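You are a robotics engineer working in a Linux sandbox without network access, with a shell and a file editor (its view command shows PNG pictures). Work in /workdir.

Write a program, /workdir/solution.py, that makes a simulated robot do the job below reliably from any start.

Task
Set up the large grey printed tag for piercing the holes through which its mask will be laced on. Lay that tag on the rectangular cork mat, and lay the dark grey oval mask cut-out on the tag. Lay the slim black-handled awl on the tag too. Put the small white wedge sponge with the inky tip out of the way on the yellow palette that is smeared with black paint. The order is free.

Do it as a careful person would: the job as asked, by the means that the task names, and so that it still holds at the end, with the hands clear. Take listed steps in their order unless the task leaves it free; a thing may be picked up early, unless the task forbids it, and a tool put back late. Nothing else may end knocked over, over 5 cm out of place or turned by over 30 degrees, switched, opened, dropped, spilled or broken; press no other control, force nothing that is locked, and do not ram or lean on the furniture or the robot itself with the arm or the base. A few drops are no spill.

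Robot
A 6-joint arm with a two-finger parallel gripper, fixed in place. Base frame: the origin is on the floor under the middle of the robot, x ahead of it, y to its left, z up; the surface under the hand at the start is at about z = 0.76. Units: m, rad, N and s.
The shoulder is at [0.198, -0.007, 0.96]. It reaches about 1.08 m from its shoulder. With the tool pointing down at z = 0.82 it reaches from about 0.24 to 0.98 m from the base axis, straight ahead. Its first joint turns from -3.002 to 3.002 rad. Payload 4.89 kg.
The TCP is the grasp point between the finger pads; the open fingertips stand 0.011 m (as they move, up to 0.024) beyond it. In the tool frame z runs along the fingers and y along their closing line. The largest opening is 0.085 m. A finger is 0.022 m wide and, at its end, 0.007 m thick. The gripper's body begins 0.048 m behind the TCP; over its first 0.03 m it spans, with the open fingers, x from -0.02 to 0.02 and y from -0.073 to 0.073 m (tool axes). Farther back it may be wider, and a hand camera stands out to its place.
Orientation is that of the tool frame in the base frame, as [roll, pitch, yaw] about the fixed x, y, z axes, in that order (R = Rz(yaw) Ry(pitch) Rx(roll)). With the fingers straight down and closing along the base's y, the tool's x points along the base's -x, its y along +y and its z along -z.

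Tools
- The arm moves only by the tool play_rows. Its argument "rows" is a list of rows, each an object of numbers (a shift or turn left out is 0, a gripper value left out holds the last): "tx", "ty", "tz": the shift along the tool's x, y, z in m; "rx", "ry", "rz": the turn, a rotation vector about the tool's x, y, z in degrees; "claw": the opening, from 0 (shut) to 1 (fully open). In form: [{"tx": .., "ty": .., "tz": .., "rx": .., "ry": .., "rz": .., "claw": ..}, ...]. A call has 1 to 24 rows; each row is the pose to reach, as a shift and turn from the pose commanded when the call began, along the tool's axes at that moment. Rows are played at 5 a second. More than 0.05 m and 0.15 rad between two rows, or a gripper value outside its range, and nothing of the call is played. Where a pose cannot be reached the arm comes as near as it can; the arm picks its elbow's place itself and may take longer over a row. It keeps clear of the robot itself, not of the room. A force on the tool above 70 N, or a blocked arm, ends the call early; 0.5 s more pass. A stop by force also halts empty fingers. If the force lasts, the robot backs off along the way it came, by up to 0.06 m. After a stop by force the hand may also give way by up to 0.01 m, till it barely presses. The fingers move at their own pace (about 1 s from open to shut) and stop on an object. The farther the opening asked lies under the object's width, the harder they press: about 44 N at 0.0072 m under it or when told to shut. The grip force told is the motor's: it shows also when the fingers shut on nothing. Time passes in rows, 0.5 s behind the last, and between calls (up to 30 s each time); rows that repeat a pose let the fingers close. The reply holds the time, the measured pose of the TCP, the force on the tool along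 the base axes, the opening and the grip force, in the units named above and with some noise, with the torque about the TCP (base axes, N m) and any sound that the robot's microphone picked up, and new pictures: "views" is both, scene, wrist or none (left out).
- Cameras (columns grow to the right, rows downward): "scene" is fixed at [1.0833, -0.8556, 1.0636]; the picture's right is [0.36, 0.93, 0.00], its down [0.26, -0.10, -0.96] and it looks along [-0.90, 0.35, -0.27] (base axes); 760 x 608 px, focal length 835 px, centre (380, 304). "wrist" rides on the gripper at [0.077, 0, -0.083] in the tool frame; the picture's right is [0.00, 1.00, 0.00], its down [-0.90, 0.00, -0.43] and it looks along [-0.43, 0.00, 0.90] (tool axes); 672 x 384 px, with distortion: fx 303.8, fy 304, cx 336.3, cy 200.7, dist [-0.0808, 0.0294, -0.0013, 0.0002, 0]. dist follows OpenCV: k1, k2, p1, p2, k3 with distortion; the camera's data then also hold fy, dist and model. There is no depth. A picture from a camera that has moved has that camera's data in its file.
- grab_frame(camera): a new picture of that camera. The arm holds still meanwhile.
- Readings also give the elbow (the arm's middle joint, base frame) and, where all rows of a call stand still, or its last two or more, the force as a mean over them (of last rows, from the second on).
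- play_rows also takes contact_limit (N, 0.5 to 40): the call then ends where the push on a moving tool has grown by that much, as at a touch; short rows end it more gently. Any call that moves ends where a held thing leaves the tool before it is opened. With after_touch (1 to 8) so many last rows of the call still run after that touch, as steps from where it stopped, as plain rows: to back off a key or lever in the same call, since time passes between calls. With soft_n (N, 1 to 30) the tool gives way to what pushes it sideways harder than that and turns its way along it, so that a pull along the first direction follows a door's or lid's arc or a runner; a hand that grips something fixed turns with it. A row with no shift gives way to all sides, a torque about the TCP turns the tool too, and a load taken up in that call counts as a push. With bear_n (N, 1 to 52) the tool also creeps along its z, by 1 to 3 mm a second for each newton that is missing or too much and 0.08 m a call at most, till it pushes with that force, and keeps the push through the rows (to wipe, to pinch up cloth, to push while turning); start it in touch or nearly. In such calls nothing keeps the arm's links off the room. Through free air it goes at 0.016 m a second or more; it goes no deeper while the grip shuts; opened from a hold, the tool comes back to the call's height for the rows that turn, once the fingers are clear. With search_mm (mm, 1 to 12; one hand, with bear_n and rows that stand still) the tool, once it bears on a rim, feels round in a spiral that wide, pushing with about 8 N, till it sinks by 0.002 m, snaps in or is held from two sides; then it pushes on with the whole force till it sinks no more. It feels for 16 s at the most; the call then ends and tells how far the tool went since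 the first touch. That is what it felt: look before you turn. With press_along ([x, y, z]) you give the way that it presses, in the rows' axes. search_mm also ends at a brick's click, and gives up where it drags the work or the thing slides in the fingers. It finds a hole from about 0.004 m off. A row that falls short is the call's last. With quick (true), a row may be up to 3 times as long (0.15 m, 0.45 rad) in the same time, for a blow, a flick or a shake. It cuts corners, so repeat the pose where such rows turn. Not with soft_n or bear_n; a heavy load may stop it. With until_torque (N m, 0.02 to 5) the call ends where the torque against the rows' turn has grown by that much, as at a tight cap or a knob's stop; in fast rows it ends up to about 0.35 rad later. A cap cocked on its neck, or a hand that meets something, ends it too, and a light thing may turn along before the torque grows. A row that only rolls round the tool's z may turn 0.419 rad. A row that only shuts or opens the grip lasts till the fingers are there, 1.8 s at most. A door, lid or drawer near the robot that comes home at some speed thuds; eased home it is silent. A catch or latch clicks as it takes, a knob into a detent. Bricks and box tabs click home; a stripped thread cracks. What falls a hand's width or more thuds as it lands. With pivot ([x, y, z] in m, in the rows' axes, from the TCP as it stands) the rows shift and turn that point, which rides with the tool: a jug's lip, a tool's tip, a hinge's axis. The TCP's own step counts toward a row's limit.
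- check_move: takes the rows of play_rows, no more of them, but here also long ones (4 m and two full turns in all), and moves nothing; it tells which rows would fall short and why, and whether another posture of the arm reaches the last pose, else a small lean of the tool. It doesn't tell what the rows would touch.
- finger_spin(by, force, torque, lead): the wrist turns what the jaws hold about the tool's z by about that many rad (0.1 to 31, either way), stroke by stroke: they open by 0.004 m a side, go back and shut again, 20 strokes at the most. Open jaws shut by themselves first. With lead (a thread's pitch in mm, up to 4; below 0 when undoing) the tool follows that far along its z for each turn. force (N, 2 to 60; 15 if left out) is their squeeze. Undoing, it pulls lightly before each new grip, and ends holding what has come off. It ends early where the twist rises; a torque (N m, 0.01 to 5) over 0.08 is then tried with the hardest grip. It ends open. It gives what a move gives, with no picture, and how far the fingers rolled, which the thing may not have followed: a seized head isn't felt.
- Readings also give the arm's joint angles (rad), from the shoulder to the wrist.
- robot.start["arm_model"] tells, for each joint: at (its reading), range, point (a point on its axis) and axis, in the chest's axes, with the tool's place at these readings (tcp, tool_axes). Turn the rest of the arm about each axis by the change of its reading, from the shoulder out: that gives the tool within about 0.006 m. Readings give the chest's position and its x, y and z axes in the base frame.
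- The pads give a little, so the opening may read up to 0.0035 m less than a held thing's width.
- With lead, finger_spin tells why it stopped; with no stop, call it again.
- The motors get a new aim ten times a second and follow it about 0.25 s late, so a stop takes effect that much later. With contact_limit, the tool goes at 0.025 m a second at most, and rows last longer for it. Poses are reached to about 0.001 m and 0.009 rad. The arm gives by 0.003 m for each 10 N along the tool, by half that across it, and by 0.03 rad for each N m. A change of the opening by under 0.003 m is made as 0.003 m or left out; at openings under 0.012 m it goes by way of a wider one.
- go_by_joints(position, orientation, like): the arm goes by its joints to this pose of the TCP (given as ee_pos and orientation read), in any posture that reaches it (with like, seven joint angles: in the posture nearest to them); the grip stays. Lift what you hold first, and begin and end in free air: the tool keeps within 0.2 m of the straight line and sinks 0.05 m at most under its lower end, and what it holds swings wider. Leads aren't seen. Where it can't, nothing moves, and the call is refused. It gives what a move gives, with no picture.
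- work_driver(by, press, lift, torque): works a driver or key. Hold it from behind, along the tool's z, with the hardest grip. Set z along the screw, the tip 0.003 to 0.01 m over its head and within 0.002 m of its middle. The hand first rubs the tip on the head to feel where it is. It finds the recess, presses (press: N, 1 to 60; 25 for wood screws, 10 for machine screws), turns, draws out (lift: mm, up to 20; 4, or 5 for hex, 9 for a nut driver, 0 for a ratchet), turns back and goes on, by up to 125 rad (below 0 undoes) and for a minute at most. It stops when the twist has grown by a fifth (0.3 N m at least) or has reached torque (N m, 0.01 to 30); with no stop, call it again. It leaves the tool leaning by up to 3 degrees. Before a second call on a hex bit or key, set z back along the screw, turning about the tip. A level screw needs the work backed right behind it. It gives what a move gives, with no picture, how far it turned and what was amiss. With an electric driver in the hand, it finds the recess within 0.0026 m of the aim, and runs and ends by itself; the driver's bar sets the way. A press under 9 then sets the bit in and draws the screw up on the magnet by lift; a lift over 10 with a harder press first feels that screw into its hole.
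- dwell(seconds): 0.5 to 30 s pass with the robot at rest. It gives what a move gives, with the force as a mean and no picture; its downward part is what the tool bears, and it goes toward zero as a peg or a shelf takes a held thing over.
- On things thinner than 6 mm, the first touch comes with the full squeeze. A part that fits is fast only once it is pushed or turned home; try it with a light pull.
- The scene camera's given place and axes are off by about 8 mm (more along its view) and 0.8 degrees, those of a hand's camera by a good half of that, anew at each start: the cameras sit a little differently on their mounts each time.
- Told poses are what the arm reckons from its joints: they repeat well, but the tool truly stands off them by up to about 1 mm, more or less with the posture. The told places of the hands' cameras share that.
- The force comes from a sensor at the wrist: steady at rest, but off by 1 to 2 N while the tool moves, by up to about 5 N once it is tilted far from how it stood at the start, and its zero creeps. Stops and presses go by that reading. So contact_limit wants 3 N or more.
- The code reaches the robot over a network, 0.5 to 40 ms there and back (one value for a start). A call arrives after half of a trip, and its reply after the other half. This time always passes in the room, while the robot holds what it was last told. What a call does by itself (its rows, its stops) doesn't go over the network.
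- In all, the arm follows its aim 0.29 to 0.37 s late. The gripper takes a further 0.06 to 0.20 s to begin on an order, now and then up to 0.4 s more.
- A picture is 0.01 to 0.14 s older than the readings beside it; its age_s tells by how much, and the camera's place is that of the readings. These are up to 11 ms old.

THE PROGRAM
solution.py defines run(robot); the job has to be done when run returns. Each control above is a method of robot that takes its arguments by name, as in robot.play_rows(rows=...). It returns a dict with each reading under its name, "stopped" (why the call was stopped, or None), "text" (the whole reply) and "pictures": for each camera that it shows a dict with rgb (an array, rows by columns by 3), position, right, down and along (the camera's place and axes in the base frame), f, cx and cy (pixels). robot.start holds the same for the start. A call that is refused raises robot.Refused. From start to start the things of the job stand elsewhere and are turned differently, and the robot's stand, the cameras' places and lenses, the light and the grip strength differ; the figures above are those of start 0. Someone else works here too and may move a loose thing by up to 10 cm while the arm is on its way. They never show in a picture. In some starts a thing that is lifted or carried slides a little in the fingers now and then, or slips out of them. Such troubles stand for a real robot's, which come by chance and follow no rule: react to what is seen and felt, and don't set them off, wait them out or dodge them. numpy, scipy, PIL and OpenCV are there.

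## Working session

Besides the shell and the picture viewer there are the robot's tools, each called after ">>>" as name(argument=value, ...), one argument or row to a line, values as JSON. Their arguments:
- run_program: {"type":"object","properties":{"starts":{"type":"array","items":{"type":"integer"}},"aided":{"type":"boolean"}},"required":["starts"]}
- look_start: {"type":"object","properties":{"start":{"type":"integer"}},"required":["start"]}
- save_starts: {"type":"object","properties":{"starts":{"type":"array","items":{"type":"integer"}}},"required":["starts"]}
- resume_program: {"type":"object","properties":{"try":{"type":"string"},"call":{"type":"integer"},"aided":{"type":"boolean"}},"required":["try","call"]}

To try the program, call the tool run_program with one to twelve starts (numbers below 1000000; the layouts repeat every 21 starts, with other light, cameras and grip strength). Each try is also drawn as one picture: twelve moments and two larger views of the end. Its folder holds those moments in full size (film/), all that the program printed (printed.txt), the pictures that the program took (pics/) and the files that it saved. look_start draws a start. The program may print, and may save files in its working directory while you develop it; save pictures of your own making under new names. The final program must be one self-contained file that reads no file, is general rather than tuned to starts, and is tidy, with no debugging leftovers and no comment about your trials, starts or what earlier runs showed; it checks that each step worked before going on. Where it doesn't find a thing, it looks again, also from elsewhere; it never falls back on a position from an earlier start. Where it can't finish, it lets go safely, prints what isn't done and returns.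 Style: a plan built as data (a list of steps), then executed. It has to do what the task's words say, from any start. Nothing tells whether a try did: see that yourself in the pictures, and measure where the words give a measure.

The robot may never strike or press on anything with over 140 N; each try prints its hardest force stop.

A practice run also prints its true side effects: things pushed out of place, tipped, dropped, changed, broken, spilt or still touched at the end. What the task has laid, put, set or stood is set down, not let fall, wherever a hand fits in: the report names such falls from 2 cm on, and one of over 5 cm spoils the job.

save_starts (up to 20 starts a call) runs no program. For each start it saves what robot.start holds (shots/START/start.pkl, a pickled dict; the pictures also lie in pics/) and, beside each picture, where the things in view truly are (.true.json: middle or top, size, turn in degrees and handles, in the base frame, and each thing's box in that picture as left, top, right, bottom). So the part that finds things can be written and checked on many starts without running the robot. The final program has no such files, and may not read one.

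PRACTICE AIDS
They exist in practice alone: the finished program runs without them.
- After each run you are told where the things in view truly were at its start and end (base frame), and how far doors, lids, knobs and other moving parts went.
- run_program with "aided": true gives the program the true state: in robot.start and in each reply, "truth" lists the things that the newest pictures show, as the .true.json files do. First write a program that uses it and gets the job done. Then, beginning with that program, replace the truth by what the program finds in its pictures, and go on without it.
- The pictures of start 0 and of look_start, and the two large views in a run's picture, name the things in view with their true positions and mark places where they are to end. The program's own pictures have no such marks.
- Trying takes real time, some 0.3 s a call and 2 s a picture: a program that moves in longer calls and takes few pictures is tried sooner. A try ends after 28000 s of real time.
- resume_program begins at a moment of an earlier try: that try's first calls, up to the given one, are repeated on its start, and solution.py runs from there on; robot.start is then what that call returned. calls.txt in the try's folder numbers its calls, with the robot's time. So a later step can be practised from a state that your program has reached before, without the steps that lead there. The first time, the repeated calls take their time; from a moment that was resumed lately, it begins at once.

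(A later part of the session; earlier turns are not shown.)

```bash
cd /workdir; cat dev/p0.py dev/p1.py dev/p2.py
```

```text
"""Set up the printed tag for piercing.

The sponge goes onto the palette, the tag onto the cork mat, and the mask and
the awl onto the tag.  Everything is found in the wrist camera's pictures.
Thin cards are taken by their faces where they overhang their support.
"""
import contextlib
import functools
import itertools
from dataclasses import dataclass

import cv2
import numpy as np
from scipy import ndimage
from scipy.optimize import least_squares
from scipy.spatial.transform import Rotation

UP = np.array([0.0, 0.0, 1.0])
TABLE_GUESS = 0.76
FULL_OPENING = 0.085
CAMERA_AT = np.array([0.077, 0.0, -0.083])
CAMERA_TILT = np.radians(25.5)


class Trouble(Exception):
    """A step did not work out; the message says what was seen or felt."""


class Slip(Trouble):
    """What was under or between the fingers has left them."""


# ---------------------------------------------------------------- geometry

def heading(angle):
    return np.array([np.cos(angle), np.sin(angle), 0.0])


def bearing(vector):
    return float(np.arctan2(vector[1], vector[0]))


def wrap(angle, period=2 * np.pi):
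    return (angle + period / 2) % period - period / 2


def turn(rotation_vector):
    return Rotation.from_rotvec(rotation_vector).as_matrix()


def turn_between(first, second):
    """Rotation vector from one orientation to another, in the first one's axes."""
    return Rotation.from_matrix(first.T @ second).as_rotvec()


def at_height(point, z):
    return np.array([point[0], point[1], z])


def gap(first, second):
    """Horizontal distance."""
    return float(np.hypot(first[0] - second[0], first[1] - second[1]))


# ------------------------------------------------------------------ camera

@dataclass
class Grid:
    """A level square of pixels in the base frame, seen from above."""
    centre: np.ndarray
    half: float
    pitch: float

    @property
    def size(self):
        return 2 * int(round(self.half / self.pitch)) + 1

    def world(self, col, row):
        col, row = np.asarray(col, float) - self.size // 2, np.asarray(row, float) - self.size // 2
        return self.centre + self.pitch * np.stack([col, -row, 0 * col], -1)

    def pixel(self, points):
        offset = (np.asarray(points) - self.centre) / self.pitch
        return np.stack([offset[..., 0], -offset[..., 1]], -1) + self.size // 2

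    def stencil(self, *polygons, margin=0.0):
        """Which pixels lie inside the convex hull of one of the polygons, or within the margin of it."""
        inside = np.zeros((self.size, self.size), np.uint8)
        for polygon in polygons:
            cv2.fillConvexPoly(inside, cv2.convexHull(np.rint(self.pixel(polygon)).astype(np.int32)), 1)
        return cv2.dilate(inside, disc(margin / self.pitch)) > 0

    def points(self, chosen, every=1):
        """The places of the chosen pixels, in every so many rows and columns."""
        return self.world(*(every * np.array(np.nonzero(chosen[::every, ::every].T))))


class View:
    """A wrist picture without distortion.  `mount` is the shared correction of the camera's place."""
    LENS = np.array([[380.0, 0, 470], [0, 380, 280], [0, 0, 1]])
    SIZE = (940, 540)

    def __init__(self, picture, mount, opening):
        self.mount = mount
        self.told_at = np.asarray(picture["position"])
        self.told_axes = np.column_stack([picture[key] for key in ("right", "down", "along")])
        lens = np.array([[picture["f"], 0, picture["cx"]], [0, picture.get("fy", picture["f"]), picture["cy"]], [0, 0, 1]])
        maps = cv2.initUndistortRectifyMap(lens, np.asarray(picture.get("dist", np.zeros(5))), None,
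                                           self.LENS, self.SIZE, cv2.CV_32FC1)
        rgb = np.ascontiguousarray(picture["rgb"], np.uint8)
        self.rgb = cv2.remap(rgb, *maps, cv2.INTER_CUBIC, borderMode=cv2.BORDER_REPLICATE)
        inside = cv2.remap(np.ones(rgb.shape[:2], np.uint8), *maps, cv2.INTER_NEAREST)
        x, y = np.meshgrid(*[(np.arange(n) - self.LENS[k, 2]) / self.LENS[k, k] for k, n in enumerate(self.SIZE)])
        beside_finger = np.abs(x) - 0.31 * opening / FULL_OPENING
        finger_line = np.interp(beside_finger, [-0.04, 0, 0.21, 0.49], [0.7, 0, 0, 0.23])
        self.clear = inside * (y < finger_line + np.interp(opening, [0.04, FULL_OPENING], [0.06, 0.13]))

    def pose(self, mount=None):
        mount = self.mount if mount is None else mount
        return self.told_at + self.told_axes @ mount[:3], self.told_axes @ turn(mount[3:6])

    def slopes(self, points):
        """Picture coordinates of points at focal length one."""
        origin, axes = self.pose()
        local = (points - origin) @ axes
        return local[..., :2] / np.maximum(local[..., 2:], 1e-3)

    def hits(self, slopes, z, mount=None):
        """Where the rays with these slopes meet the level z."""
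        origin, axes = self.pose(mount)
        rays = np.column_stack([slopes, np.ones(len(slopes))]) @ axes.T
        return origin + rays * ((z - origin[2]) / rays[:, 2:])

    def sample(self, points):  #DEV
        where = (self.slopes(points) * self.LENS[0, 0] + self.LENS[:2, 2]).astype(np.float32)  #DEV
        rgb = cv2.remap(self.rgb, where, None, cv2.INTER_LINEAR, borderMode=cv2.BORDER_REPLICATE)  #DEV
        return rgb.astype(np.float32), cv2.remap(self.clear, where, None, cv2.INTER_NEAREST) > 0  #DEV
  #DEV
    def shows(self, place):
        """Whether a thing at that place is wholly in sight, and seen steeply enough to be measured."""
        origin = self.pose()[0]
        rim = place.world(trace(place.thing.outline * 1.06, 0.01)[0])
        where = (self.slopes(rim) * self.LENS[0, 0] + self.LENS[:2, 2]).astype(np.float32)
        in_sight = cv2.remap(self.clear, where[None], None, cv2.INTER_NEAREST).all()
        return bool(in_sight) and gap(origin, place.at) < 0.65 * (origin[2] - place.at[2])

    def slid(self, place, z):
        """The place at height z that looks the same from here."""
        origin = self.pose()[0] - UP * place.thing.rise
        return place.moved((origin - place.at) * (z - place.at[2]) / (origin[2] - place.at[2]))

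    def warp(self, grid):
        """The homography from a grid's pixels to the picture's."""
        origin, axes = self.pose()
        return self.LENS @ axes.T @ np.column_stack([[grid.pitch, 0, 0], [0, -grid.pitch, 0], grid.world(0, 0) - origin])

    def level(self, grid, image=None):
        """The picture as it falls on a grid, and which pixels are in sight."""
        warp, size, inverse = self.warp(grid), (grid.size, grid.size), cv2.WARP_INVERSE_MAP
        image = cv2.warpPerspective(self.rgb if image is None else image, warp, size,
                                    flags=inverse | cv2.INTER_LINEAR, borderMode=cv2.BORDER_REPLICATE)
        return image.astype(np.float32), cv2.warpPerspective(self.clear, warp, size, flags=inverse) > 0


def median(layers):
    """The median of levelled pictures where they are in sight, and where any of them is."""
    count = sum(seen.astype(int) for _, seen in layers)[..., None]
    stack = np.sort([np.where(seen[..., None], image, np.inf) for image, seen in layers], axis=0)
    low, high = (np.take_along_axis(stack, index[None], 0)[0] for index in (np.maximum(count - 1, 0) // 2, count // 2))
    return np.where(count > 0, (low + high) / 2, 0).astype(np.float32), count[..., 0] > 0


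def blur(image, sigma):
    return cv2.GaussianBlur(image, (0, 0), sigma)


def ramp(value, zero, one):
    return np.clip((value - zero) / (one - zero), 0, 1)


def brightness(rgb):
    """Log brightness, whose differences do not depend on the light."""
    return np.log(rgb.mean(-1, dtype=np.float32) + 12)


def disc(radius):
    return cv2.getStructuringElement(cv2.MORPH_ELLIPSE, (2 * int(radius) + 1,) * 2)


def shrink(mask, radius):
    return cv2.erode(mask.astype(np.uint8), disc(radius)) > 0


def calibrate(views, centre):
    """The camera's offset on its mount, from marks on the table around the centre that several views show."""
    grid = Grid(centre, 0.42, 0.00125)
    layers = []
    for view in views:
        rgb, seen = view.level(grid)
        light = brightness(rgb)
        detail = np.clip(128 + 300 * (blur(light, 0.8) - blur(light, 6)), 0, 255).astype(np.uint8)
        layers.append((view, detail, shrink(seen, 12)))
    pairs = []
    for (a, first, seen_a), (b, second, seen_b) in itertools.combinations(layers, 2):
        corners = cv2.goodFeaturesToTrack(first, 120, 0.03, 12, mask=(seen_a & seen_b).astype(np.uint8), blockSize=9)
        if corners is None:
            continue
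        there, ok, _ = cv2.calcOpticalFlowPyrLK(first, second, corners, None, maxLevel=2)
        back = cv2.calcOpticalFlowPyrLK(second, first, there, None, maxLevel=2)[0]
        good = (ok[:, 0] > 0) & (np.abs(back - corners).max((1, 2)) < 0.3) & (np.abs(there - corners).max((1, 2)) < 16)
        if good.sum() >= 5:
            pairs.append((a, a.slopes(grid.world(*corners[good, 0].T)), b, b.slopes(grid.world(*there[good, 0].T))))

    def misfit(x):
        errors = [(a.hits(u, centre[2], x) - b.hits(v, centre[2], x))[:, :2].ravel() for a, u, b, v in pairs]
        return np.concatenate(errors + [0.05 * x])

    x = np.zeros(6)
    for scale in (0.003, 0.001, 0.0005):
        x = least_squares(misfit, x, loss="cauchy", f_scale=scale, x_scale=0.005).x
    return x


def raised_contours(views, grid):
    """Each view's contours, without those that lie flat on the grid's plane."""
    details = []
    for view in views:
        logs = np.log(view.rgb + np.float32(12))
        tones = np.dstack([logs.mean(2), 1.5 * (logs[..., 0] - logs[..., 1])])
        details.append(np.tanh((blur(tones, 1.3) - blur(tones, 3.5)) / 0.04))
    flat = median([view.level(grid, detail) for view, detail in zip(views, details)])[0]
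    for view, own in zip(views, details):
        shared = cv2.warpPerspective(flat, view.warp(grid), view.SIZE)
        both, first, second = (blur((a * b).sum(2), 2.5) for a, b in ((own, shared), (own, own), (shared, shared)))
        yield own * ramp(both / (np.sqrt(first * second) + 0.02), 0.75, 0.45)[..., None]


def relief(views, grid):
    """Heights above the grid at which the views' contours agree; zero where they tell nothing."""
    details = list(raised_contours(views, Grid(grid.centre, grid.half + 0.15, grid.pitch)))
    heights = np.arange(0, 0.15, 0.003)
    scores = []
    for height in heights:
        plane = Grid(grid.centre + UP * height, grid.half, grid.pitch)
        total = power = count = 0
        for view, detail in zip(views, details):
            layer, seen = view.level(plane, detail)
            layer *= seen[..., None]
            total, power, count = total + layer, power + layer * layer, count + seen.astype(np.float32)
        agreement = blur((total * total - power).sum(2) / np.maximum(count * (count - 1), 6), 2)
        score = agreement / (blur(power.sum(2) / np.maximum(count, 1), 2) + 0.05)
        scores.append(score - 0.5 / np.sqrt(np.maximum(count * (count - 1), 1)))
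    scores = np.array(scores)
    best = scores.max(0)
    found = np.where(best > 0.24, heights[(scores >= best - 0.03).argmax(0)], 0)
    patches = ndimage.label(found > 0.013)[0]
    return found * (np.bincount(patches.ravel())[patches] >= 14)


def likeness(views, region, grid, slack=0):
    """Correlation of two views inside a polygon, give or take some pixels; None if they share too little of it."""
    inside = grid.stencil(region, margin=0.005)
    layers = [view.level(grid) for view in views]
    shared = inside & shrink(layers[0][1] & layers[1][1], 0.006 / grid.pitch)
    if shared.sum() < 0.2 * inside.sum():
        return None
    first, second = (blur(light, 1) - blur(light, 4) for light in (brightness(rgb) for rgb, _ in layers))
    shifts = itertools.product(range(-slack, slack + 1), repeat=2)
    return max(float(np.corrcoef(first[shared], np.roll(second, shift, (0, 1))[shared])[0, 1]) for shift in shifts)

# ---------------------------------------------------------- finding things

def box(length, width, middle=0.0):
    """Corners of a rectangle in a thing's own axes (x along its length)."""
    return np.array([[1, 1], [-1, 1], [-1, -1], [1, -1]]) * [length / 2, width / 2] + [middle, 0]


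def oval(length, width):
    angle = np.linspace(0, 2 * np.pi, 36, endpoint=False)
    return np.column_stack([np.cos(angle) * length / 2, np.sin(angle) * width / 2])


def mirrored(half_in_mm):
    half = np.array(half_in_mm) / 1000
    return np.vstack([half, half[-2:0:-1] * [1, -1]])


def trace(polygon, step=0.0007):
    """Points along a polygon's sides, and the side's direction at each."""
    points, angles = [], []
    for a, b in zip(polygon, np.roll(polygon, -1, 0)):
        count = int(np.linalg.norm(b - a) / step) + 1
        points.append(a + np.outer((np.arange(count) + 0.5) / count, b - a))
        angles.append(np.full(count, bearing(b - a)))
    return np.vstack(points), np.concatenate(angles)


def cues(views, grid):
    """Maps of what tells the things apart, as the median of the views on a grid."""
    rgb, seen = median([view.level(grid) for view in views])
    seen = shrink(seen, 1)
    mm = 0.001 / grid.pitch
    logs = np.log(rgb + 12)
    light = brightness(rgb)
    red, yellow = (blur(logs[..., k] - logs[..., k + 1], mm) for k in (0, 1))
    white = blur(cv2.dilate(blur(light, 2 * mm), np.ones((int(80 * mm),) * 2)), 15 * mm)
    sigma = max(0.8 * mm, 0.7)
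    slopes = [np.gradient(blur(channel, sigma) * sigma) for channel in (light, 1.5 * red, yellow)]
    xx, xy, yy = (sum(s[i] * s[j] for s in slopes) for i, j in ((1, 1), (1, 0), (0, 0)))
    maps = {"light": light, "shade": white - light, "dark": ramp(white - light, 0.6, 1.1),
            "grey": ramp(yellow, 0.45, 0.25), "ochre": ramp(yellow, 0.35, 0.55) * ramp(red, 0.75, 0.55),
            "yellow": ramp(yellow - np.abs(red), 0.08, 0.25) * ramp(yellow, 0.2, 0.35) * ramp(white - light, 1.3, 1.0),
            "busy": ramp(blur(np.abs(blur(light, sigma) - blur(light, 2.5 * mm + 0.7)), 1.5 * mm), 0.012, 0.04)}
    maps["fine"] = blur(light, 0.8 * mm) - blur(light, 3 * mm)
    maps["fine power"] = maps["fine"] ** 2
    maps["black"] = maps["dark"] * (np.abs(red) < 0.25)
    for name, floor in (("edge", 0.03), ("faint edge", 0.01)):
        maps[name + " cos"], maps[name + " sin"] = np.array([yy - xx, 2 * xy]) / (xx + yy + floor ** 2)
    return {name: (layer * seen).astype(np.float32) for name, layer in maps.items()} | {"seen": seen.astype(np.float32)}


class Probe:
    """Means of the cues over shapes turned by one yaw, for every place on the grid at once."""

    def __init__(self, maps, pitch, yaw):
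        self.maps, self.yaw = maps, yaw
        self.to_pixels = np.array([[np.cos(yaw), -np.sin(yaw)], [-np.sin(yaw), -np.cos(yaw)]]) / pitch

    def area(self, cue, polygon):
        corners = polygon @ self.to_pixels
        reach = int(np.abs(corners).max()) + 2
        fine = np.zeros((4 * (2 * reach + 1),) * 2, np.uint8)
        cv2.fillPoly(fine, [np.rint((corners + reach) * 4 + 1.5).astype(np.int32)], 255)
        kernel = cv2.resize(fine, None, fx=0.25, fy=0.25, interpolation=cv2.INTER_AREA).astype(np.float32)
        return self.spread(cue, kernel / kernel.sum())

    def line(self, cue, *polygons):
        points = np.vstack([trace(polygon)[0] for polygon in polygons])
        return self.spread(cue, self.splat(points, np.ones(len(points))))

    def edge(self, polygon, cue="edge"):
        """Near one where contours run along the polygon's sides."""
        points, angles = trace(polygon)
        doubled = 2 * (angles + self.yaw)
        return np.maximum(self.spread(cue + " cos", self.splat(points, np.cos(doubled)))
                          + self.spread(cue + " sin", self.splat(points, np.sin(doubled))), 0)

    def framed(self, polygon, cue="edge"):
        """Like edge, but low where one of the sides is missing."""
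        sides = [self.edge(np.array(ends), cue) for ends in zip(polygon, np.roll(polygon, -1, 0))]
        return np.prod(np.add(sides, 0.02), axis=0) ** (1 / len(sides))

    def splat(self, points, weights):
        pixels = points @ self.to_pixels
        reach = int(np.abs(pixels).max()) + 2
        kernel = np.zeros((2 * reach + 1,) * 2, np.float32)
        for corner in itertools.product((0, 1), repeat=2):
            near = np.floor(pixels).astype(int) + corner
            np.add.at(kernel, (near[:, 1] + reach, near[:, 0] + reach), weights * np.prod(1 - np.abs(pixels - near), 1))
        return kernel / len(points)

    def spread(self, cue, kernel):
        return cv2.filter2D(self.maps[cue], -1, kernel, borderType=cv2.BORDER_CONSTANT)


def looks_like_tag(probe):
    face = box(TAG.length - 0.01, TAG.width - 0.01)
    return probe.framed(TAG.outline) * ramp(probe.area("grey", face), 0.2, 0.6) * ramp(probe.area("busy", face), 0.2, 0.5)


def looks_like_mat(probe):
    margin = probe.line("ochre", box(MAT.length - 0.012, MAT.width - 0.012))
    return probe.framed(MAT.outline, "faint edge") * ramp(margin, 0.2, 0.7)


def looks_like_palette(probe):
    rim, paint = probe.line("yellow", PALETTE.outline * 0.9), probe.area("dark", PALETTE.outline * 0.7)
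    return probe.edge(PALETTE.outline) ** 0.5 * ramp(rim, 0.08, 0.45) * ramp(paint, 0.2, 0.5)


def looks_like_mask(probe):
    """The white lines of its print, in relation to all the fine detail there."""
    face = oval(0.068, 0.034)
    lines = probe.line("fine", *MASK_PRINT) - probe.area("fine", face)
    return ramp(lines / np.sqrt(probe.area("fine power", face) + 0.003), 0.2, 1.1)


def looks_like_awl(probe):
    """A black bar with a white butt behind it, and a ferrule and a needle ahead; its middle is the handle's."""
    handle, butt, ferrule = box(0.102, 0.009), box(0.020, 0.008, -0.0655), box(0.004, 0.006, 0.0555)
    black = probe.area("light", handle)
    ends = ramp(probe.area("light", butt) - black, 0.3, 1.2) * ramp(probe.area("light", ferrule) - black, 0.1, 1.1)
    tips = probe.edge(box(0.036, 0.002, 0.0765), "faint edge") + probe.edge(box(0.025, 0.012, -0.0655), "faint edge")
    return ramp(probe.area("dark", handle), 0.5, 1) * ends * (0.2 + 0.5 * probe.edge(box(0.105, 0.014)) + 0.2 * tips)


def looks_like_sponge(probe):
    """A plain white block with an inky end."""
    body, ink = box(0.028, 0.018, -0.006), box(0.007, 0.020, 0.021)
    inky = ramp(probe.area("light", body) - probe.area("light", ink), 0.3, 0.9)
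    white = ramp(probe.area("shade", body), 0.35, 0.1) * ramp(probe.area("grey", body), 0.3, 0.8)
    return inky * white * ramp(probe.area("busy", body * 0.7), 0.8, 0.3) * probe.framed(SPONGE.outline, "faint edge")


@dataclass(frozen=True, eq=False)
class Thing:
    name: str
    outline: np.ndarray
    thickness: float
    rise: float          # height of its visible outline over what it lies on
    period: float        # turn after which it looks the same
    judge: object
    least_score: float

    @property
    def length(self):
        return float(np.ptp(self.outline[:, 0]))

    @property
    def width(self):
        return float(np.ptp(self.outline[:, 1]))

    @property
    def radius(self):
        return float(np.linalg.norm(self.outline, axis=1).max())


MASK_SHAPE = mirrored([(38, 0), (34, 7), (26, 13.5), (16, 17.5), (2, 19), (-1, 23.5), (-8, 25.5), (-14, 23.5),
                       (-17, 18), (-25, 14.5), (-33, 8), (-38, 0)])
MASK_PRINT = [mirrored(half) for half in (
    [(-36.5, 0), (-30.5, 7), (-16, 12.5), (2, 13.3), (-2.3, 8.5), (-2.7, 2), (-15, 2), (-18.5, 4.3), (-20.5, 0)],
    [(-0.5, 0), (6, 6), (6.3, 13.3), (27.5, 8), (25, 0)],
    [(9.5, 0), (15, 6), (22, 6.3), (17.5, 0)],
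    [(-29.5, 0), (-26, 5.3), (-24.7, 0)])]
TAG = Thing("tag", box(0.171, 0.088), 0.001, 0.001, np.pi, looks_like_tag, 0.45)
MAT = Thing("mat", box(0.200, 0.114), 0.008, 0.008, np.pi, looks_like_mat, 0.6)
PALETTE = Thing("palette", oval(0.124, 0.078), 0.009, 0.005, np.pi, looks_like_palette, 0.3)
MASK = Thing("mask", MASK_SHAPE, 0.001, 0.001, 2 * np.pi, looks_like_mask, 0.4)
AWL = Thing("awl", box(0.19, 0.014), 0.014, 0.007, 2 * np.pi, looks_like_awl, 0.45)
SPONGE = Thing("sponge", box(0.048, 0.025), 0.018, 0.011, 2 * np.pi, looks_like_sponge, 0.38)


@dataclass
class Place:
    """Where a thing lies: its middle at the height of its underside, and its yaw."""
    thing: Thing
    at: np.ndarray
    yaw: float
    score: float = 0.0

    def world(self, points):
        points = np.asarray(points)
        return self.at + points[..., :1] * heading(self.yaw) + points[..., 1:2] * heading(self.yaw + np.pi / 2)

    def own(self, points):
        return (np.asarray(points) - self.at) @ np.column_stack([heading(self.yaw), heading(self.yaw + np.pi / 2)])

    @property
    def outline(self):
        return self.world(self.thing.outline)

    @property
    def top(self):
        return self.at[2] + self.thing.thickness

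    def filled(self, step=0.008):
        """Points all over the underside."""
        rim = trace(self.thing.outline, step)[0]
        return self.world(np.vstack([rim * scale for scale in np.arange(1, 0, -2 * step / self.thing.width)]))

    def moved(self, shift):
        return Place(self.thing, self.at + shift, self.yaw, self.score)

    def is_like(self, other, distance):
        """Whether both lie alike, within this distance at the middle and twice that at the ends."""
        return gap(self.at, other.at) < distance and abs(wrap(self.yaw - other.yaw, np.pi)) * self.thing.radius < 2 * distance

    def depth(self, points):
        """How far points lie inside the outline; negative outside."""
        contour = (self.thing.outline * 1000).astype(np.float32)
        return np.array([cv2.pointPolygonTest(contour, tuple(p), True) for p in self.own(np.atleast_2d(points)) * 1000]) / 1000


def best_place(thing, views, centre, reach, pitch, yaws):
    """The best fit of a thing that lies within reach of the centre, and at its height."""
    grid = Grid(centre + UP * thing.rise, reach + thing.radius + 0.02, pitch)
    maps = cues(views, grid)
    within = np.hypot(*np.ogrid[[slice(-(grid.size // 2), grid.size // 2 + 1)] * 2]) * pitch <= reach
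    if EXCL is not None: within = within & (np.linalg.norm((grid.world(*np.meshgrid(*[np.arange(grid.size)]*2))-EXCL)[...,:2],axis=-1)>0.03)  #DEV
    best = Place(thing, centre, yaws[0])
    for yaw in yaws:
        scores = thing.judge(Probe(maps, pitch, yaw)) * within
        row, col = np.unravel_index(scores.argmax(), scores.shape)
        if scores[row, col] > best.score:
            best = Place(thing, at_height(grid.world(col, row), centre[2]), yaw, float(scores[row, col]))
    return best


def find(thing, views, centre, reach):
    """Search coarsely around the centre and at its height, then finely around the best fit."""
    pitch = 0.002 if reach > 0.2 or thing.width > 0.06 else 0.0015
    step = min(0.007 / thing.radius, 0.17)
    if thing is MASK:
        pitch, step = 0.7 * pitch, 0.07
    rough = best_place(thing, views, centre, reach, pitch, np.arange(0, thing.period, step))
    yaws = rough.yaw + np.add.outer(np.arange(0, thing.period, np.pi), np.linspace(-step, step, 9)).ravel()
    return best_place(thing, views, rough.at, 0.005, 0.0008, yaws)
```

```bash
cd /workdir; cat dev/p3.py dev/p4.py; cat dev/hooks.py dev/tail.py dev/brief.py
```

```text
# --------------------------------------------------------------------- arm

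JOINT_SPARE = np.array([0.04, 0.15, 0.27, 0.15, 0.15, 0.15])
MAST_ANGLE = -1.85       # turned farther than this, the first joint brings the arm against the robot's mast
PLATE_REACH, PLATE_DEPTH = 0.3, 0.085    # a wrist this near and this far under the shoulder meets the base plate


@dataclass
class Pose:
    """The TCP's place, the tool's axes and the opening of the fingers."""
    at: np.ndarray
    axes: np.ndarray
    opening: float

    def moved(self, shift):
        return Pose(self.at + shift, self.axes, self.opening)

    def opened(self, opening):
        return Pose(self.at, self.axes, opening)

    def world(self, points):
        return self.at + points @ self.axes.T

    def is_near(self, other, distance, angle):
        return np.linalg.norm(self.at - other.at) < distance and np.linalg.norm(turn_between(self.axes, other.axes)) < angle


def downward(yaw):
    """Fingers straight down, the camera on the side that yaw points to."""
    return np.column_stack([heading(yaw), heading(yaw - np.pi / 2), -UP])


def slanted(yaw, pitch, side):
    """One finger over the other, pointing along yaw and down by pitch; side +1 has the camera on the left."""
    x, z = side * heading(yaw + np.pi / 2), heading(yaw) * np.cos(pitch) - UP * np.sin(pitch)
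    return np.column_stack([x, np.cross(z, x), z])


def finger_reach(opening):
    """How far the fingertips stand beyond the TCP; they swing on links."""
    return np.sqrt(0.0575 ** 2 - (0.037 - (FULL_OPENING - opening) / 2) ** 2) - 0.033


def hand_balls(opening):
    """The hand as balls (x, y, z, radius) in the tool frame."""
    half, tip = opening / 2, finger_reach(opening)
    finger = [(x, half + 0.004, tip - back, 0.005) for x in (-0.006, 0.006) for back in (0.005, 0.015, 0.025)]
    finger += [(0, half + 0.011, tip - 0.04, 0.014), (0, 0.6 * half + 0.03, tip - 0.065, 0.017), (0, 0.056, -0.068, 0.018)]
    balls = finger + [(x, -y, z, r) for x, y, z, r in finger]
    balls += [(0, 0, -0.085, 0.04), (0, 0, -0.125, 0.042), (0, 0, -0.17, 0.042)]
    balls += [(0.08, 0, -0.094, 0.024), (0.05, 0, -0.108, 0.012), (-0.046, 0, -0.085, 0.019), (-0.046, 0, -0.103, 0.019)]
    return np.array(balls)


class Chain:
    """The arm's kinematics, from the model that the robot gives."""

    def __init__(self, start):
        model = start["arm_model"]
        chest, chest_axes = np.array(start["chest position"]), np.array(start["chest axes"])
        real = [k for k, axis in enumerate(model["axis"]) if np.any(axis)]
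        self.real, self.home = real, np.array(model["at"])[real]
        self.low, self.high = np.array(model["range"])[real].T
        self.low[0] = max(self.low[0], MAST_ANGLE)
        self.points = chest + np.array(model["point"])[real] @ chest_axes
        self.axes = np.array(model["axis"])[real] @ chest_axes
        self.axes /= np.linalg.norm(self.axes, axis=1, keepdims=True)
        self.tcp = chest + np.array(model["tcp"]) @ chest_axes
        self.tool = Rotation.from_euler("xyz", start["orientation"]).as_matrix()
        self.base = at_height(self.points[0], 0)

    def forward(self, angles):
        """The TCP, the tool's axes, and each joint's point and axis."""
        rotation, shift, points, axes = np.eye(3), np.zeros(3), [], []
        for step, point, axis in zip(turn(self.axes * (angles - self.home)[:, None]), self.points, self.axes):
            points.append(rotation @ point + shift)
            axes.append(rotation @ axis)
            rotation = rotation @ step
            shift = points[-1] - rotation @ point
        return rotation @ self.tcp + shift, rotation @ self.tool, np.array(points), np.array(axes)

    def solve(self, pose, spare=0.0):
        """Joint angles in the start's posture that are within their ranges by spare, or None."""
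        angles = self.home.copy()
        angles[0] += wrap(bearing(pose.at - self.base) - bearing(self.tcp - self.base))
        axes = self.forward(angles)[1]
        angles[5] += turn_between(axes, pose.axes)[2]
        for _ in range(30):
            tcp, axes, points, joint_axes = self.forward(angles)
            error = np.concatenate([pose.at - tcp, axes @ turn_between(axes, pose.axes)])
            if np.abs(error).max() < 1e-4:
                angles[5] = wrap(angles[5])
                in_range = np.all((angles > self.low + spare) & (angles < self.high - spare))
                on_plate = gap(points[3], self.base) < PLATE_REACH and points[3, 2] < points[0, 2] - PLATE_DEPTH
                return angles if in_range and not on_plate else None
            jacobian = np.vstack([np.cross(joint_axes, tcp - points).T, joint_axes.T])
            change = np.linalg.solve(jacobian.T @ jacobian + 1e-5 * np.eye(6), jacobian.T @ error)
            angles += change * min(1.0, 0.4 / np.abs(change).max())
            angles[2] = max(angles[2], 0.02)
        return None

    def reaches(self, *poses):
        return all(self.solve(pose, JOINT_SPARE) is not None for pose in poses)

    def wrist_balls(self, angles):
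        points = self.forward(angles)[2]
        return np.column_stack([points[3:5], [0.065, 0.065]])


class Arm:
    """Moves the tool through poses given in the base frame."""

    def __init__(self, robot):
        self.robot = robot
        self.chain = Chain(robot.start)
        self.reading = robot.start
        self.aim = self.pose
        self.blocked = []

    @property
    def pose(self):
        axes = Rotation.from_euler("xyz", self.reading["orientation"]).as_matrix()
        return Pose(np.array(self.reading["ee_pos"]), axes, min(self.reading["opening"], FULL_OPENING))

    @property
    def angles(self):
        return np.array(self.reading["joint angles"])[self.chain.real]

    def raised(self, pose, floor):
        """The pose lifted toward the floor as far as the arm reaches, and its joint angles."""
        for rise in np.linspace(max(floor - pose.at[2], 0), 0, 6):
            angles = self.chain.solve(pose.moved(UP * rise), JOINT_SPARE / 2)
            if angles is not None:
                return pose.moved(UP * rise), angles
        return pose, self.angles

    def settle(self):
        """Reckon further moves from where the tool really is."""
        self.aim = self.pose.opened(self.aim.opening)

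    def steps(self, way, stride, swing):
        poses, last = [], self.aim
        for pose in way:
            rotation = turn_between(last.axes, pose.axes)
            count = int(max(np.linalg.norm(pose.at - last.at) / stride, np.linalg.norm(rotation) / swing)) + 1
            for part in np.arange(1, count + 1) / count:
                poses.append(Pose(last.at + (pose.at - last.at) * part, last.axes @ turn(rotation * part),
                                  last.opening + (pose.opening - last.opening) * part))
            last = pose
        return poses

    def row(self, pose):
        shift = (pose.at - self.aim.at) @ self.aim.axes
        rotation = np.degrees(turn_between(self.aim.axes, pose.axes))
        values = (*shift, *rotation, np.clip(pose.opening / FULL_OPENING, 0, 1))
        return dict(zip(("tx", "ty", "tz", "rx", "ry", "rz", "claw"), map(float, values)))

    def play(self, way, stride=0.04, swing=0.13, **options):
        """Go through the poses; returns why the robot stopped early, or None."""
        poses = self.steps(way, stride, swing)
        for first in range(0, len(poses), 24):
            part = poses[first:first + 24]
            self.reading = self.robot.play_rows(rows=[self.row(pose) for pose in part], **options)
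            self.aim = part[-1]
            stopped = self.reading["stopped"]
            if not stopped and not self.pose.is_near(self.aim, 0.01, 0.08):
                stopped = "the arm fell short"
            if stopped:
                self.settle()
                return stopped
        return None

    def move(self, *way, **options):
        stopped = self.play(way, **options)
        if stopped and "left the tool" in stopped:
            raise Slip(stopped)
        if stopped:
            self.blocked.append(self.pose)
            raise Trouble(stopped)

    def leave_mast(self):
        """Turn the first joint into the range that is planned with."""
        angles = self.angles
        if angles[0] < self.chain.low[0] + JOINT_SPARE[0]:
            angles[0] = self.chain.low[0] + 2 * JOINT_SPARE[0]
            self.move(Pose(*self.chain.forward(angles)[:2], self.aim.opening))

    def set_opening(self, opening):
        self.move(*[self.aim.opened(opening)] * 3)

# ------------------------------------------------------------------- bench

class Bench:
    """The table's top and edge, what stands on it, and where the job's things were last seen."""

    def __init__(self, views, centre):
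        self.table = centre[2]
        self.grid = Grid(centre, 0.54, 0.002)
        self.places = {}
        maps = cues(views, self.grid)
        white = np.percentile(maps["light"][maps["seen"] > 0], 90)
        dark = cv2.morphologyEx((blur(maps["light"], 1) < white - 1.0).astype(np.uint8), cv2.MORPH_OPEN, disc(15))
        patches = ndimage.label(dark)[0]
        floor = patches == 1 + np.bincount(patches.ravel())[1:].argmax()
        self.insets = (ndimage.distance_transform_edt(~floor) - ndimage.distance_transform_edt(floor)) * self.grid.pitch
        self.heights = relief(views, self.grid) * (self.insets > 0.012)
        light, paint = maps["light"], cv2.dilate(shrink(maps["dark"] > 0.5, 5).astype(np.uint8), disc(17))
        self.contours = blur(np.abs(blur(light, 0.6) - blur(light, 1.6)), 0.8) > 0.0125
        self.strewn = self.contours & (self.insets > 0.015) & (paint == 0)
        self.gather()

    def gather(self):
        """The tops of what stands on the table as points, and a map of what lies flat on it: not specks or paint."""
        tops = cv2.dilate(self.heights, np.ones((2, 2)))[::2, ::2]
        rows, cols = np.nonzero(tops > 0.013)
        self.clutter = self.grid.world(2 * cols - 0.5, 2 * rows - 0.5) + UP * tops[rows, cols, None]
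        patches = ndimage.label(cv2.dilate(self.strewn.astype(np.uint8), disc(1)), np.ones((3, 3)))[0]
        large = self.strewn & (np.bincount(patches.ravel())[patches] > 450)
        self.litter = cv2.dilate(cv2.morphologyEx(large.astype(np.float32), cv2.MORPH_CLOSE, disc(20)), disc(3))

    def read(self, layer, points):
        col, row = np.moveaxis(self.grid.pixel(points), -1, 0)
        return ndimage.map_coordinates(layer, [np.atleast_1d(row), np.atleast_1d(col)], order=1, mode="nearest")

    def inset(self, points):
        """How far points lie inside the table's edge; negative beyond it."""
        return self.read(self.insets, points)

    def take_out(self, place):
        """Remove a thing of the job from the maps; what holds it up stays under its middle."""
        covered = self.grid.stencil(place.outline, margin=0.014)
        self.heights[covered & (self.heights < place.top - self.table + 0.015)] = 0
        self.strewn[covered] = False
        if self.is_raised(place):
            middle = np.rint(self.grid.pixel(place.at)).astype(int)
            cv2.circle(self.heights, tuple(map(int, middle)), 7, place.at[2] - self.table, -1)
        self.gather()

    def is_raised(self, place):
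        return place.at[2] > self.table + 0.02

    def supports(self, thing):
        """The places of the things that this one may lie on."""
        under = {TAG: [MAT], MASK: [TAG, MAT], AWL: [TAG, MAT], SPONGE: [PALETTE, TAG, MAT]}.get(thing, [])
        return [self.places[other] for other in under if other in self.places]

    def level(self, thing, point):
        """The height of what a thing lies on at that point."""
        return max([self.table] + [place.top for place in self.supports(thing) if place.depth(point)[0] > 0])

    def taken(self, points, *ignored):
        """Which of the points on the table are covered by something."""
        covered = (self.read(self.litter, points) > 0.5) | (self.read(self.heights, points) > 0.007)
        for thing, place in self.places.items():
            if thing not in ignored:
                covered |= place.depth(points) > -0.004
        return covered

    def hazards(self, place):
        """What it costs to slide a card from this place over each pixel: litter a little, what stands up much."""
        others = [self.places[thing].outline for thing in (MAT, PALETTE, TAG) if thing in self.places and thing is not place.thing]
        bumps = (self.heights > 0.007) | self.grid.stencil(*others)
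        return (0.01 * self.litter + 0.05 * bumps) * ~self.grid.stencil(place.outline, margin=0.002)

    def brinks(self, place):
        """Places where a card overhangs the edge yet stays put: straight along its axes, or anywhere with a twist."""
        keep = min(0.018, 0.13 * place.thing.length)
        lengths = np.arange(0.005, 0.5, 0.005)
        for direction in place.yaw + np.arange(4) * np.pi / 2:
            insets = self.inset(place.at + np.outer(lengths, heading(direction)))
            for length, inset in zip(lengths[:(insets < keep).argmax()], insets):
                if inset < keep + 0.018:
                    yield 5 * length, place.moved(heading(direction) * length), 0.012 if inset > keep + 0.005 else 0.006
        points = self.grid.points(np.abs(self.insets - keep - 0.003) < self.grid.pitch / 2)
        points = points[np.unique(np.rint(points / 0.03), axis=0, return_index=True)[1]]
        for point, twist in itertools.product(points, np.radians(np.arange(-80, 81, 20))):
            if gap(point, place.at) < 0.5:
                yield 1 + 5 * gap(point, place.at) + abs(twist), Place(place.thing, at_height(point, place.at[2]), place.yaw + twist), 0.006

    def obstacles(self, *ignored):
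        loose = [place.filled() + UP * thing.thickness for thing, place in self.places.items()
                 if thing not in ignored and place.top > self.table + 0.012]
        return np.vstack([self.clutter] + loose)

    def over_table(self, balls):
        """The least room between the balls and the table."""
        return float(np.min(np.hypot(np.maximum(balls[:, 2] - self.table, 0),
                                     np.maximum(-self.inset(balls[:, :3]), 0)) - balls[:, 3]))

    def raised_spots(self):
        """Middles of level patches above the table."""
        for height in np.arange(0.012, 0.1, 0.003):
            patches, count = ndimage.label(np.abs(self.heights - height) < 0.002)
            for index in np.nonzero(np.bincount(patches.ravel())[1:] > 60)[0] + 1:
                row, col = ndimage.center_of_mass(patches == index)
                yield self.grid.world(col, row) + UP * height

    def search(self, thing, views):
        """The best fit of a thing anywhere on the table."""
        fits = [find(thing, views, self.grid.centre, 0.46)]
        fits += [find(thing, views, at_height(under.at, under.top), under.thing.radius) for under in self.supports(thing)]
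        if thing is MASK:
            fits += [find(thing, views, spot - UP * lower, 0.03) for spot in self.raised_spots() for lower in (0, 0.002)]
        return max(fits, key=lambda place: place.score)


def room(balls, tops):
    """The least room between balls and upright pins with these tops; 5 cm at the most."""
    low, high = (balls[:, :3] - balls[:, 3:] - 0.05).min(0), (balls[:, :3] + balls[:, 3:] + 0.05).max(0)
    tops = tops[np.all(tops > low, 1) & np.all(tops[:, :2] < high[:2], 1)]
    if not len(tops):
        return 0.05
    offsets = balls[:, None, :3] - tops
    offsets[..., 2] = np.maximum(offsets[..., 2], 0)
    return float(min(0.05, (np.linalg.norm(offsets, axis=2).min(1) - balls[:, 3]).min()))


def balls_at(pose, load=None):
    """The hand's balls, and those of what it holds, in the base frame."""
    balls = hand_balls(pose.opening) if load is None else np.vstack([hand_balls(pose.opening), load])
    return np.column_stack([pose.world(balls[:, :3]), balls[:, 3]])

RNG=None
def rng(w):
    global RNG
    if RNG is None: RNG=np.random.default_rng(int(abs(w.robot.start['pictures']['scene']['position'][0])*1e7)+SEED)
    return RNG
_travel=Scout.travel
def travel(self,goal):
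    if self.grip and self.grip.thing.name in DROP:
        lo,hi=DROP.pop(self.grip.thing.name); f=rng(self).uniform(lo,hi); dev('TEST drop at %.2f'%f)
        arm=self.arm; mv=arm.move
        def part(*way,**k):
            mv(*way[:max(1,int(len(way)*f))],**k); o=arm.aim
            arm.play([o.opened(0.05)]*4)
            if not isinstance(self.grip,Pinch):
                arm.play([arm.aim.moved(-arm.aim.axes[:,2]*0.05)],quick=True,stride=0.1)
            arm.play([arm.aim.opened(0)]*3)
            raise Trouble('test: the held thing left the tool')
        arm.move=part
        try: _travel(self,goal)
        finally: del arm.move
    _travel(self,goal)
Scout.travel=travel
_explore=Scout.explore
def explore(self):
    _explore(self)
    if SHOVE:
        p=self.bench.places[TAG]; r=rng(self)
        while 1:
            sh=heading(r.uniform(0,6.28))*r.uniform(0.05,0.11); a=r.uniform(-1,1)*SHOVE
            q=Place(TAG,p.at+sh,p.yaw+a)
            if not self.bench.taken(q.filled(),TAG).any(): break
        dev('TEST shove',np.round(sh,3),round(np.degrees(a)))
        first=standing(p.at,downward(p.yaw+np.pi/2),[0.04],p.at[2])
        if not self.arm.chain.reaches(first): first=standing(p.at,downward(p.yaw-np.pi/2),[0.04],p.at[2])
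        self.travel(first.moved(UP*0.06)); self.touch_down(first); o=self.arm.aim.moved(-UP*0.004)
        e=Pose(o.at+sh,turn(UP*a)@o.axes,o.opening)
        for _ in range(4):
            if not self.arm.play([e],stride=0.005,swing=0.04): break
        self.arm.play([self.arm.aim.moved(UP*0.01)]); self.arm.move(self.arm.aim.moved(UP*0.07))
Scout.explore=explore

RESUME=None
_init=Scout.__init__
def init(self,robot):
    if RESUME is None: return _init(self,robot)
    now=robot.start; robot.start=pickle.load(open('/workdir/shots/%d/start.pkl'%(RESUME%21),'rb')); _init(self,robot)
    self.arm.reading=now; self.arm.aim=self.arm.pose
Scout.__init__=init

def only_look():
    global _run
    def _run(robot):
        w=Worker(robot); w.prepare()
        t=TRUTH[NAMES['mask']]; c=np.array(t['centre']); dev('truth',t)
        p=Place(MASK,c,0); v=w.look(p,[]); w.look(p,[v])

# ---- dev logging
import pickle, traceback
EXCL=None
OUT=open('out.txt','w'); LOG=[]; TRUTH={}; NOW={}
NAMES=dict(tag='printed tag',mat='cork piercing mat',mask='mask cut-out',awl='awl',sponge='wedge sponge',palette='paint palette')
def dev(*x): print(*x,file=OUT,flush=True)
def devshot(w,view): LOG[-1].update(pos=w.arm.pose.at,rot=w.arm.pose.axes,opening=w.arm.pose.opening,mount=w.mount.copy(),tag='survey' if w.bench is None else 'look'); w.bench and dev('  pic',len(LOG)-1)
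def devplace(label,p):
    t=TRUTH.get(NAMES[p.thing.name]); e=''
    if t: e='err %.0fmm'%(1000*gap(p.at,t.get('centre',t.get('top'))))
    dev('  %s %s %.2f'%(label,p.thing.name,p.score),np.round(p.at,4),'%.0f'%np.degrees(wrap(p.yaw)),e)
class Spy:
    def __init__(s,r): s.r=r; s.start=r.start; s.Refused=r.Refused; s.n=0
    def __getattr__(s,k):
        def call(**kw):
            rep=getattr(s.r,k)(**kw); s.n+=1
            if rep.get('stopped') and 'changed by' not in rep['stopped']: dev('  STOP call',s.n,rep['stopped'][:200])
            if 'out of reach' in rep.get('text','') or 'short' in rep.get('text',''): dev('  SHORT call',s.n,rep['joint angles'],rep['text'][:400].replace('\n',' | '))
            if k=='grab_frame': LOG.append(dict(pic=rep['pictures'][kw['camera']],truth=rep.get('truth'),call=s.n))
            for t in rep.get('truth') or []:
                n=t['name']
                if n=='blank tag' or 'top' in t and n!='cork piercing mat' or 'centre' in t and n=='cork piercing mat': continue
                c=np.array(t.get('centre',t.get('top')))
                if k=='grab_frame' or 'play' in k:
                    o=NOW.get(n)
                    if o is None: NOW[n]=c
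                    elif np.linalg.norm(o-c)>0.004 and k=='grab_frame': dev('     [moved call %d] %s'%(s.n,n),o,'->',c,t.get('yaw'),t.get('tilt')); NOW[n]=c
                TRUTH[n]=t
            return rep
        return call
DROP={}; SHOVE=False
#HOOKS
_run=run
def run(robot):
    try: _run(Spy(robot))
    except Exception: dev(traceback.format_exc()); print('CRASH',traceback.format_exc()[-300:])
    for l in LOG: l['pic']=dict(l['pic'],rgb=cv2.imencode('.jpg',np.ascontiguousarray(l['pic']['rgb']),[cv2.IMWRITE_JPEG_QUALITY,99,cv2.IMWRITE_JPEG_SAMPLING_FACTOR,cv2.IMWRITE_JPEG_SAMPLING_FACTOR_444])[1])
    pickle.dump(LOG,open('log.pkl','wb'))
import sys,glob,re
for d in sorted(glob.glob('/workdir/runs/'+sys.argv[1]+'*')):
    L=open(d+'/out.txt').read().replace('np.float64','').split('\n')
    print('###',d[14:],L[0][:12])
    print('  confirm',' '.join('%s:%s'%(l.split()[1][:3],l.split()[2]) for l in L if l.startswith('confirm')))
    print('  plans',' | '.join(re.sub(r' cost [-0-9.]+| grip|plan |room ','',l) for l in L if l.startswith('plan')))
    print('  F',' '.join(l.split()[-1] for l in L if l.startswith(('took sponge','over sponge'))),'travel',' '.join('%s/%s'%(l.split()[-5],l.split()[-1]) for l in L if l.startswith('travel')),'over',' '.join(l.split()[-1] for l in L if l.startswith('overhang')))
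    low={}
    for l in L:
        m=re.match(r'  (spot|survey) (\w+) ([0-9.]+)',l)
        if m: low.setdefault(m[2],[]).append(float(m[3]))
    print('  min',{k:min(v) for k,v in low.items()})
    n={}
    for l in L:
        m=re.match(r' +\[moved call \d+\] ([a-z -]+) \[',l)
        if m: n[m[1]]=n.get(m[1],0)+1
        if 'TROUBLE' in l or 'Error' in l: print('  ',l[:140])
    print('  moved',n)
```

```bash
cd /workdir; ls runs | tail -20; ls runs/036_start154; ls shots/0 shots/0/pics; cat dev/lib.py; grep -h travel runs/031*/out.txt | head -60
```

```text
031_start141
031_start142
031_start143
031_start144
031_start145
032_start137
033_start137
034_start137
035_start146
035_start147
035_start148
035_start149
035_start150
035_start151
036_start152
036_start153
036_start154
036_start155
036_start156
036_start157
calls.txt
film
film.png
log.pkl
out.txt
pics
printed.txt
solution.py
shots/0:
pics
start.pkl

shots/0/pics:
000_scene.json
000_scene.png
000_scene.true.json
000_wrist.json
000_wrist.png
000_wrist.true.json
import pickle, glob, time, sys, os
for f in sorted(glob.glob('/workdir/dev/p[0-9].py')):
    if os.path.basename(f)<=os.environ.get('UPTO','p9.py'): exec(compile(open(f).read(),f,'exec'))
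RUNS=sorted(glob.glob('/workdir/runs/011_*'))+['/workdir/runs/010_start20']
def load(run, cal=True):
    L=pickle.load(open(run+'/log.pkl','rb')); mount=np.zeros(6); T={}
    for l in L:
        l['view']=View(l['pic'],mount,l['opening'])
        l['T']={t['name']:t for t in (l.get('truth') or []) if not (t['name'] in ('printed tag','paint palette') and 'top' in t)}
        if l['tag']=='survey': T.update(l['T'])
    z=0.76
    if cal:
        if not os.path.exists(run+'/cal.pkl'):
            pickle.dump(calibrate([l['view'] for l in L if l['tag']=='survey'], np.array([0.38,-0.58,0.76])),open(run+'/cal.pkl','wb'))
        mount[:]=pickle.load(open(run+'/cal.pkl','rb'))
    return L,T,z
def save(name,im): cv2.imwrite(name,np.clip(im,0,255).astype(np.uint8)[...,::-1] if im.ndim==3 else np.clip(im,0,255).astype(np.uint8))
def tile(ims,cols):
    ims=list(ims)
    while len(ims)%cols: ims.append(ims[0]*0)
    return np.vstack([np.hstack(ims[i:i+cols]) for i in range(0,len(ims),cols)])
NAMES=dict(tag='printed tag',mat='cork piercing mat',mask='mask cut-out',awl='awl',sponge='wedge sponge',palette='paint palette')
def tpose(T,k):
    t=T.get(NAMES[k])
    if t is None: return None
    c=np.array(t.get('centre',t.get('top')),float)
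    if k=='sponge':
        K=np.array(t['corners']); y=bearing(K[0]-K[3]+K[1]-K[2])
    else: y=np.radians(t['yaw']+(90 if k in('tag','mask') else 0))
    return c,y
def patch(v,c,y,hx,hy,res):
    u,w=np.meshgrid(np.arange(-hx,hx,res),np.arange(hy,-hy,-res))
    r,s=v.sample(c+u[...,None]*heading(y)+w[...,None]*heading(y+np.pi/2)); r[~s]*=0.5
    r[len(r)//2,::8]=(0,255,0); r[::8,r.shape[1]//2]=(0,255,0)
    return r
EXCL=None
TH=dict(tag=TAG,mat=MAT,mask=MASK,awl=AWL,sponge=SPONGE,palette=PALETTE)
def tplace(T,k):
    p=tpose(T,k)
    if p is None: return None
    c,y=p; t=T[NAMES[k]]
    z=t['foot_top_z'][0] if 'foot_top_z' in t else (0.76 if k=='mat' else t['top_z']-0.019)
    return Place(TH[k],at_height(c,z),y+(np.radians(-45) if k=='palette' else 0))
def both(k,V,centre,reach,t):
    global EXCL
    EXCL=None; p=find(TH[k],V,at_height(centre,t.at[2]),reach); EXCL=t.at; q=find(TH[k],V,at_height(centre,t.at[2]),reach); EXCL=None
    return p,q
def crop(V,p,half=0.06,pitch=0.0006):
    g=Grid(p.at+UP*p.thing.rise,half,pitch)
    st=np.array([np.where(s[...,None],a,np.nan) for a,s in [v.level(g) for v in V]])
    import warnings; warnings.simplefilter('ignore')
    rgb=np.nan_to_num(np.nanmedian(st,0)).astype(np.uint8).copy()
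    cv2.polylines(rgb,[np.rint(g.pixel(p.outline)).astype(np.int32)],True,(0,255,0)); cv2.putText(rgb,'%.2f'%p.score,(2,14),0,0.5,(0,255,255),1)
    return rgb
RUNS2=sorted(glob.glob('/workdir/runs/014_*'))
def dev(*a): print(*a)
def devplace(label,p): print(' ',label,p.thing.name,'%.2f'%p.score,np.round(p.at,4),'%.0f'%np.degrees(wrap(p.yaw)))
def devshot(*a): pass
class FakeRobot:
    def __init__(s,n): s.start=pickle.load(open(f'/workdir/shots/{n%21}/start.pkl','rb'))
def offline(run,redo=False):
    """Worker with the bench of a run"""
    run=glob.glob('/workdir/runs/'+run+'*')[0]
    L=readlog(run); w=Worker(FakeRobot(int(run.split('start')[1])))
    w.mount[:]=L[-1]['mount']
    for l in L: l['view']=View(l['pic'],w.mount,l['opening'])
    V=[l['view'] for l in L if l['tag']=='survey']
    w.centre[2]=float(open(run+'/out.txt').readline().split()[1])
    f=run+'/bench.pkl'
    if redo or not os.path.exists(f):
        w.bench=Bench(V,w.centre)
        for thing in (MAT, PALETTE, TAG, MASK, AWL, SPONGE):
            place = w.bench.search(thing, V); devplace('survey',place)
            if place.score >= thing.least_score: w.bench.take_out(place); w.bench.places[thing] = place
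        b=w.bench; d=dict(b.__dict__); d['places']={t.name:(p.at,p.yaw,p.score) for t,p in b.places.items()}; d['grid']=b.grid.__dict__
        pickle.dump(d,open(f,'wb'))
    d=pickle.load(open(f,'rb')); b=w.bench=Bench.__new__(Bench); b.__dict__.update(d); b.grid=Grid(**d['grid'])
    b.places={TH[k]:Place(TH[k],*v) for k,v in d['places'].items()}
    return w,L,V
def benchpic(w,V,name='/tmp/b.png',extra=None):
    b=w.bench; g=Grid(b.grid.centre,b.grid.half,0.001)
    st=np.array([np.where(s[...,None],a,np.nan) for a,s in [v.level(g) for v in V]],np.float16)
    import warnings; warnings.simplefilter('ignore')
    rgb=np.nan_to_num(np.nanmedian(st,0)).astype(np.uint8).copy()
    for p in b.clutter:
        c=cv2.applyColorMap(np.uint8([[min((p[2]-b.table)/0.15,1)*255]]),cv2.COLORMAP_JET)[0,0][::-1]
        cv2.circle(rgb,tuple(np.rint(g.pixel(p)).astype(int).tolist()),1,c.tolist(),-1)
    for p in b.places.values(): cv2.polylines(rgb,[np.rint(g.pixel(p.outline)).astype(np.int32)],True,(0,255,0))
    if extra is not None:
        for p in extra: cv2.circle(rgb,tuple(np.rint(g.pixel(p)).astype(int).tolist()),1,(255,0,255),-1)
    save(name,rgb)
def scatter(title,*sets,size=420,equal=True):
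    P=np.vstack([s for s,_ in sets]); lo,hi=P.min(0),P.max(0); sp=(hi-lo)*1.05
    if equal: sp[:]=sp.max()
    im=np.full((size,size,3),255,np.uint8)
    for S,col in sets:
        for p in S: u=(p-lo)/sp*(size-20)+10; cv2.circle(im,(int(u[0]),size-int(u[1])),1+(col[0]>0),col,-1)
    cv2.putText(im,'%s x%.2f..%.2f y%.2f..%.2f'%(title,lo[0],lo[0]+sp[0],lo[1],lo[1]+sp[1]),(4,14),0,0.45,(0,0,0),1)
    return im

def readlog(run):
    L=pickle.load(open(run+'/log.pkl','rb'))
    for l in L:
        if l['pic']['rgb'].ndim<3: l['pic']['rgb']=cv2.imdecode(l['pic']['rgb'],1)
    return L
travel [ 0.315 -0.751  0.822] lift 0.04 aside 0.12 room 0.014
travel [ 0.609 -0.621  0.857] lift 0.00 aside 0.00 room 0.021
travel [ 0.692 -0.605  0.85 ] lift 0.00 aside 0.04 room 0.023
travel [ 0.648 -0.599  0.82 ] lift 0.04 aside 0.00 room 0.029
travel [ 0.377 -0.751  0.822] lift 0.04 aside 0.12 room 0.010
travel [ 0.678 -0.623  0.857] lift 0.00 aside 0.00 room 0.025
travel [ 0.723 -0.641  0.85 ] lift 0.00 aside 0.04 room 0.022
travel [ 0.717 -0.596  0.82 ] lift 0.00 aside 0.00 room 0.028
travel [ 0.305 -0.751  0.822] lift 0.10 aside 0.00 room 0.012
travel [ 0.152 -0.533  0.811] lift 0.00 aside 0.00 room 0.025
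travel [ 0.608 -0.622  0.857] lift 0.00 aside 0.00 room 0.025
travel [ 0.69  -0.607  0.85 ] lift 0.00 aside 0.04 room 0.020
travel [ 0.647 -0.602  0.82 ] lift 0.00 aside 0.04 room 0.022
travel [ 0.385 -0.821  0.822] lift 0.00 aside 0.08 room 0.017
travel [ 0.676 -0.694  0.857] lift 0.00 aside 0.00 room 0.025
travel [ 0.753 -0.671  0.85 ] lift 0.00 aside 0.04 room 0.023
travel [ 0.714 -0.667  0.821] lift 0.00 aside 0.04 room 0.024
travel [ 0.384 -0.68   0.822] lift 0.04 aside 0.08 room 0.011
travel [ 0.677 -0.552  0.857] lift 0.00 aside 0.00 room 0.025
travel [ 0.721 -0.575  0.85 ] lift 0.00 aside 0.04 room 0.023
travel [ 0.716 -0.53   0.82 ] lift 0.00 aside 0.00 room 0.020
travel [ 0.3   -0.752  0.822] lift 0.04 aside 0.12 room 0.008
travel [ 0.607 -0.622  0.857] lift 0.00 aside 0.00 room 0.025
travel [ 0.69 -0.6   0.85] lift 0.00 aside 0.04 room 0.022
travel [ 0.648 -0.598  0.82 ] lift 0.04 aside 0.00 room 0.026
travel [ 0.344 -0.718  0.824] lift 0.04 aside 0.12 room 0.014
travel [ 0.64  -0.588  0.858] lift 0.00 aside 0.00 room 0.025
travel [ 0.685 -0.605  0.85 ] lift 0.00 aside 0.00 room 0.023
travel [ 0.678 -0.562  0.82 ] lift 0.04 aside 0.00 room 0.023
travel [ 0.306 -0.75   0.822] lift 0.04 aside 0.12 room 0.007
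travel [ 0.607 -0.623  0.858] lift 0.00 aside 0.00 room 0.025
travel [ 0.651 -0.645  0.85 ] lift 0.00 aside 0.04 room 0.024
travel [ 0.646 -0.602  0.82 ] lift 0.04 aside 0.00 room 0.028
travel [ 0.645 -0.602  0.82 ] lift 0.00 aside 0.00 room 0.014
```

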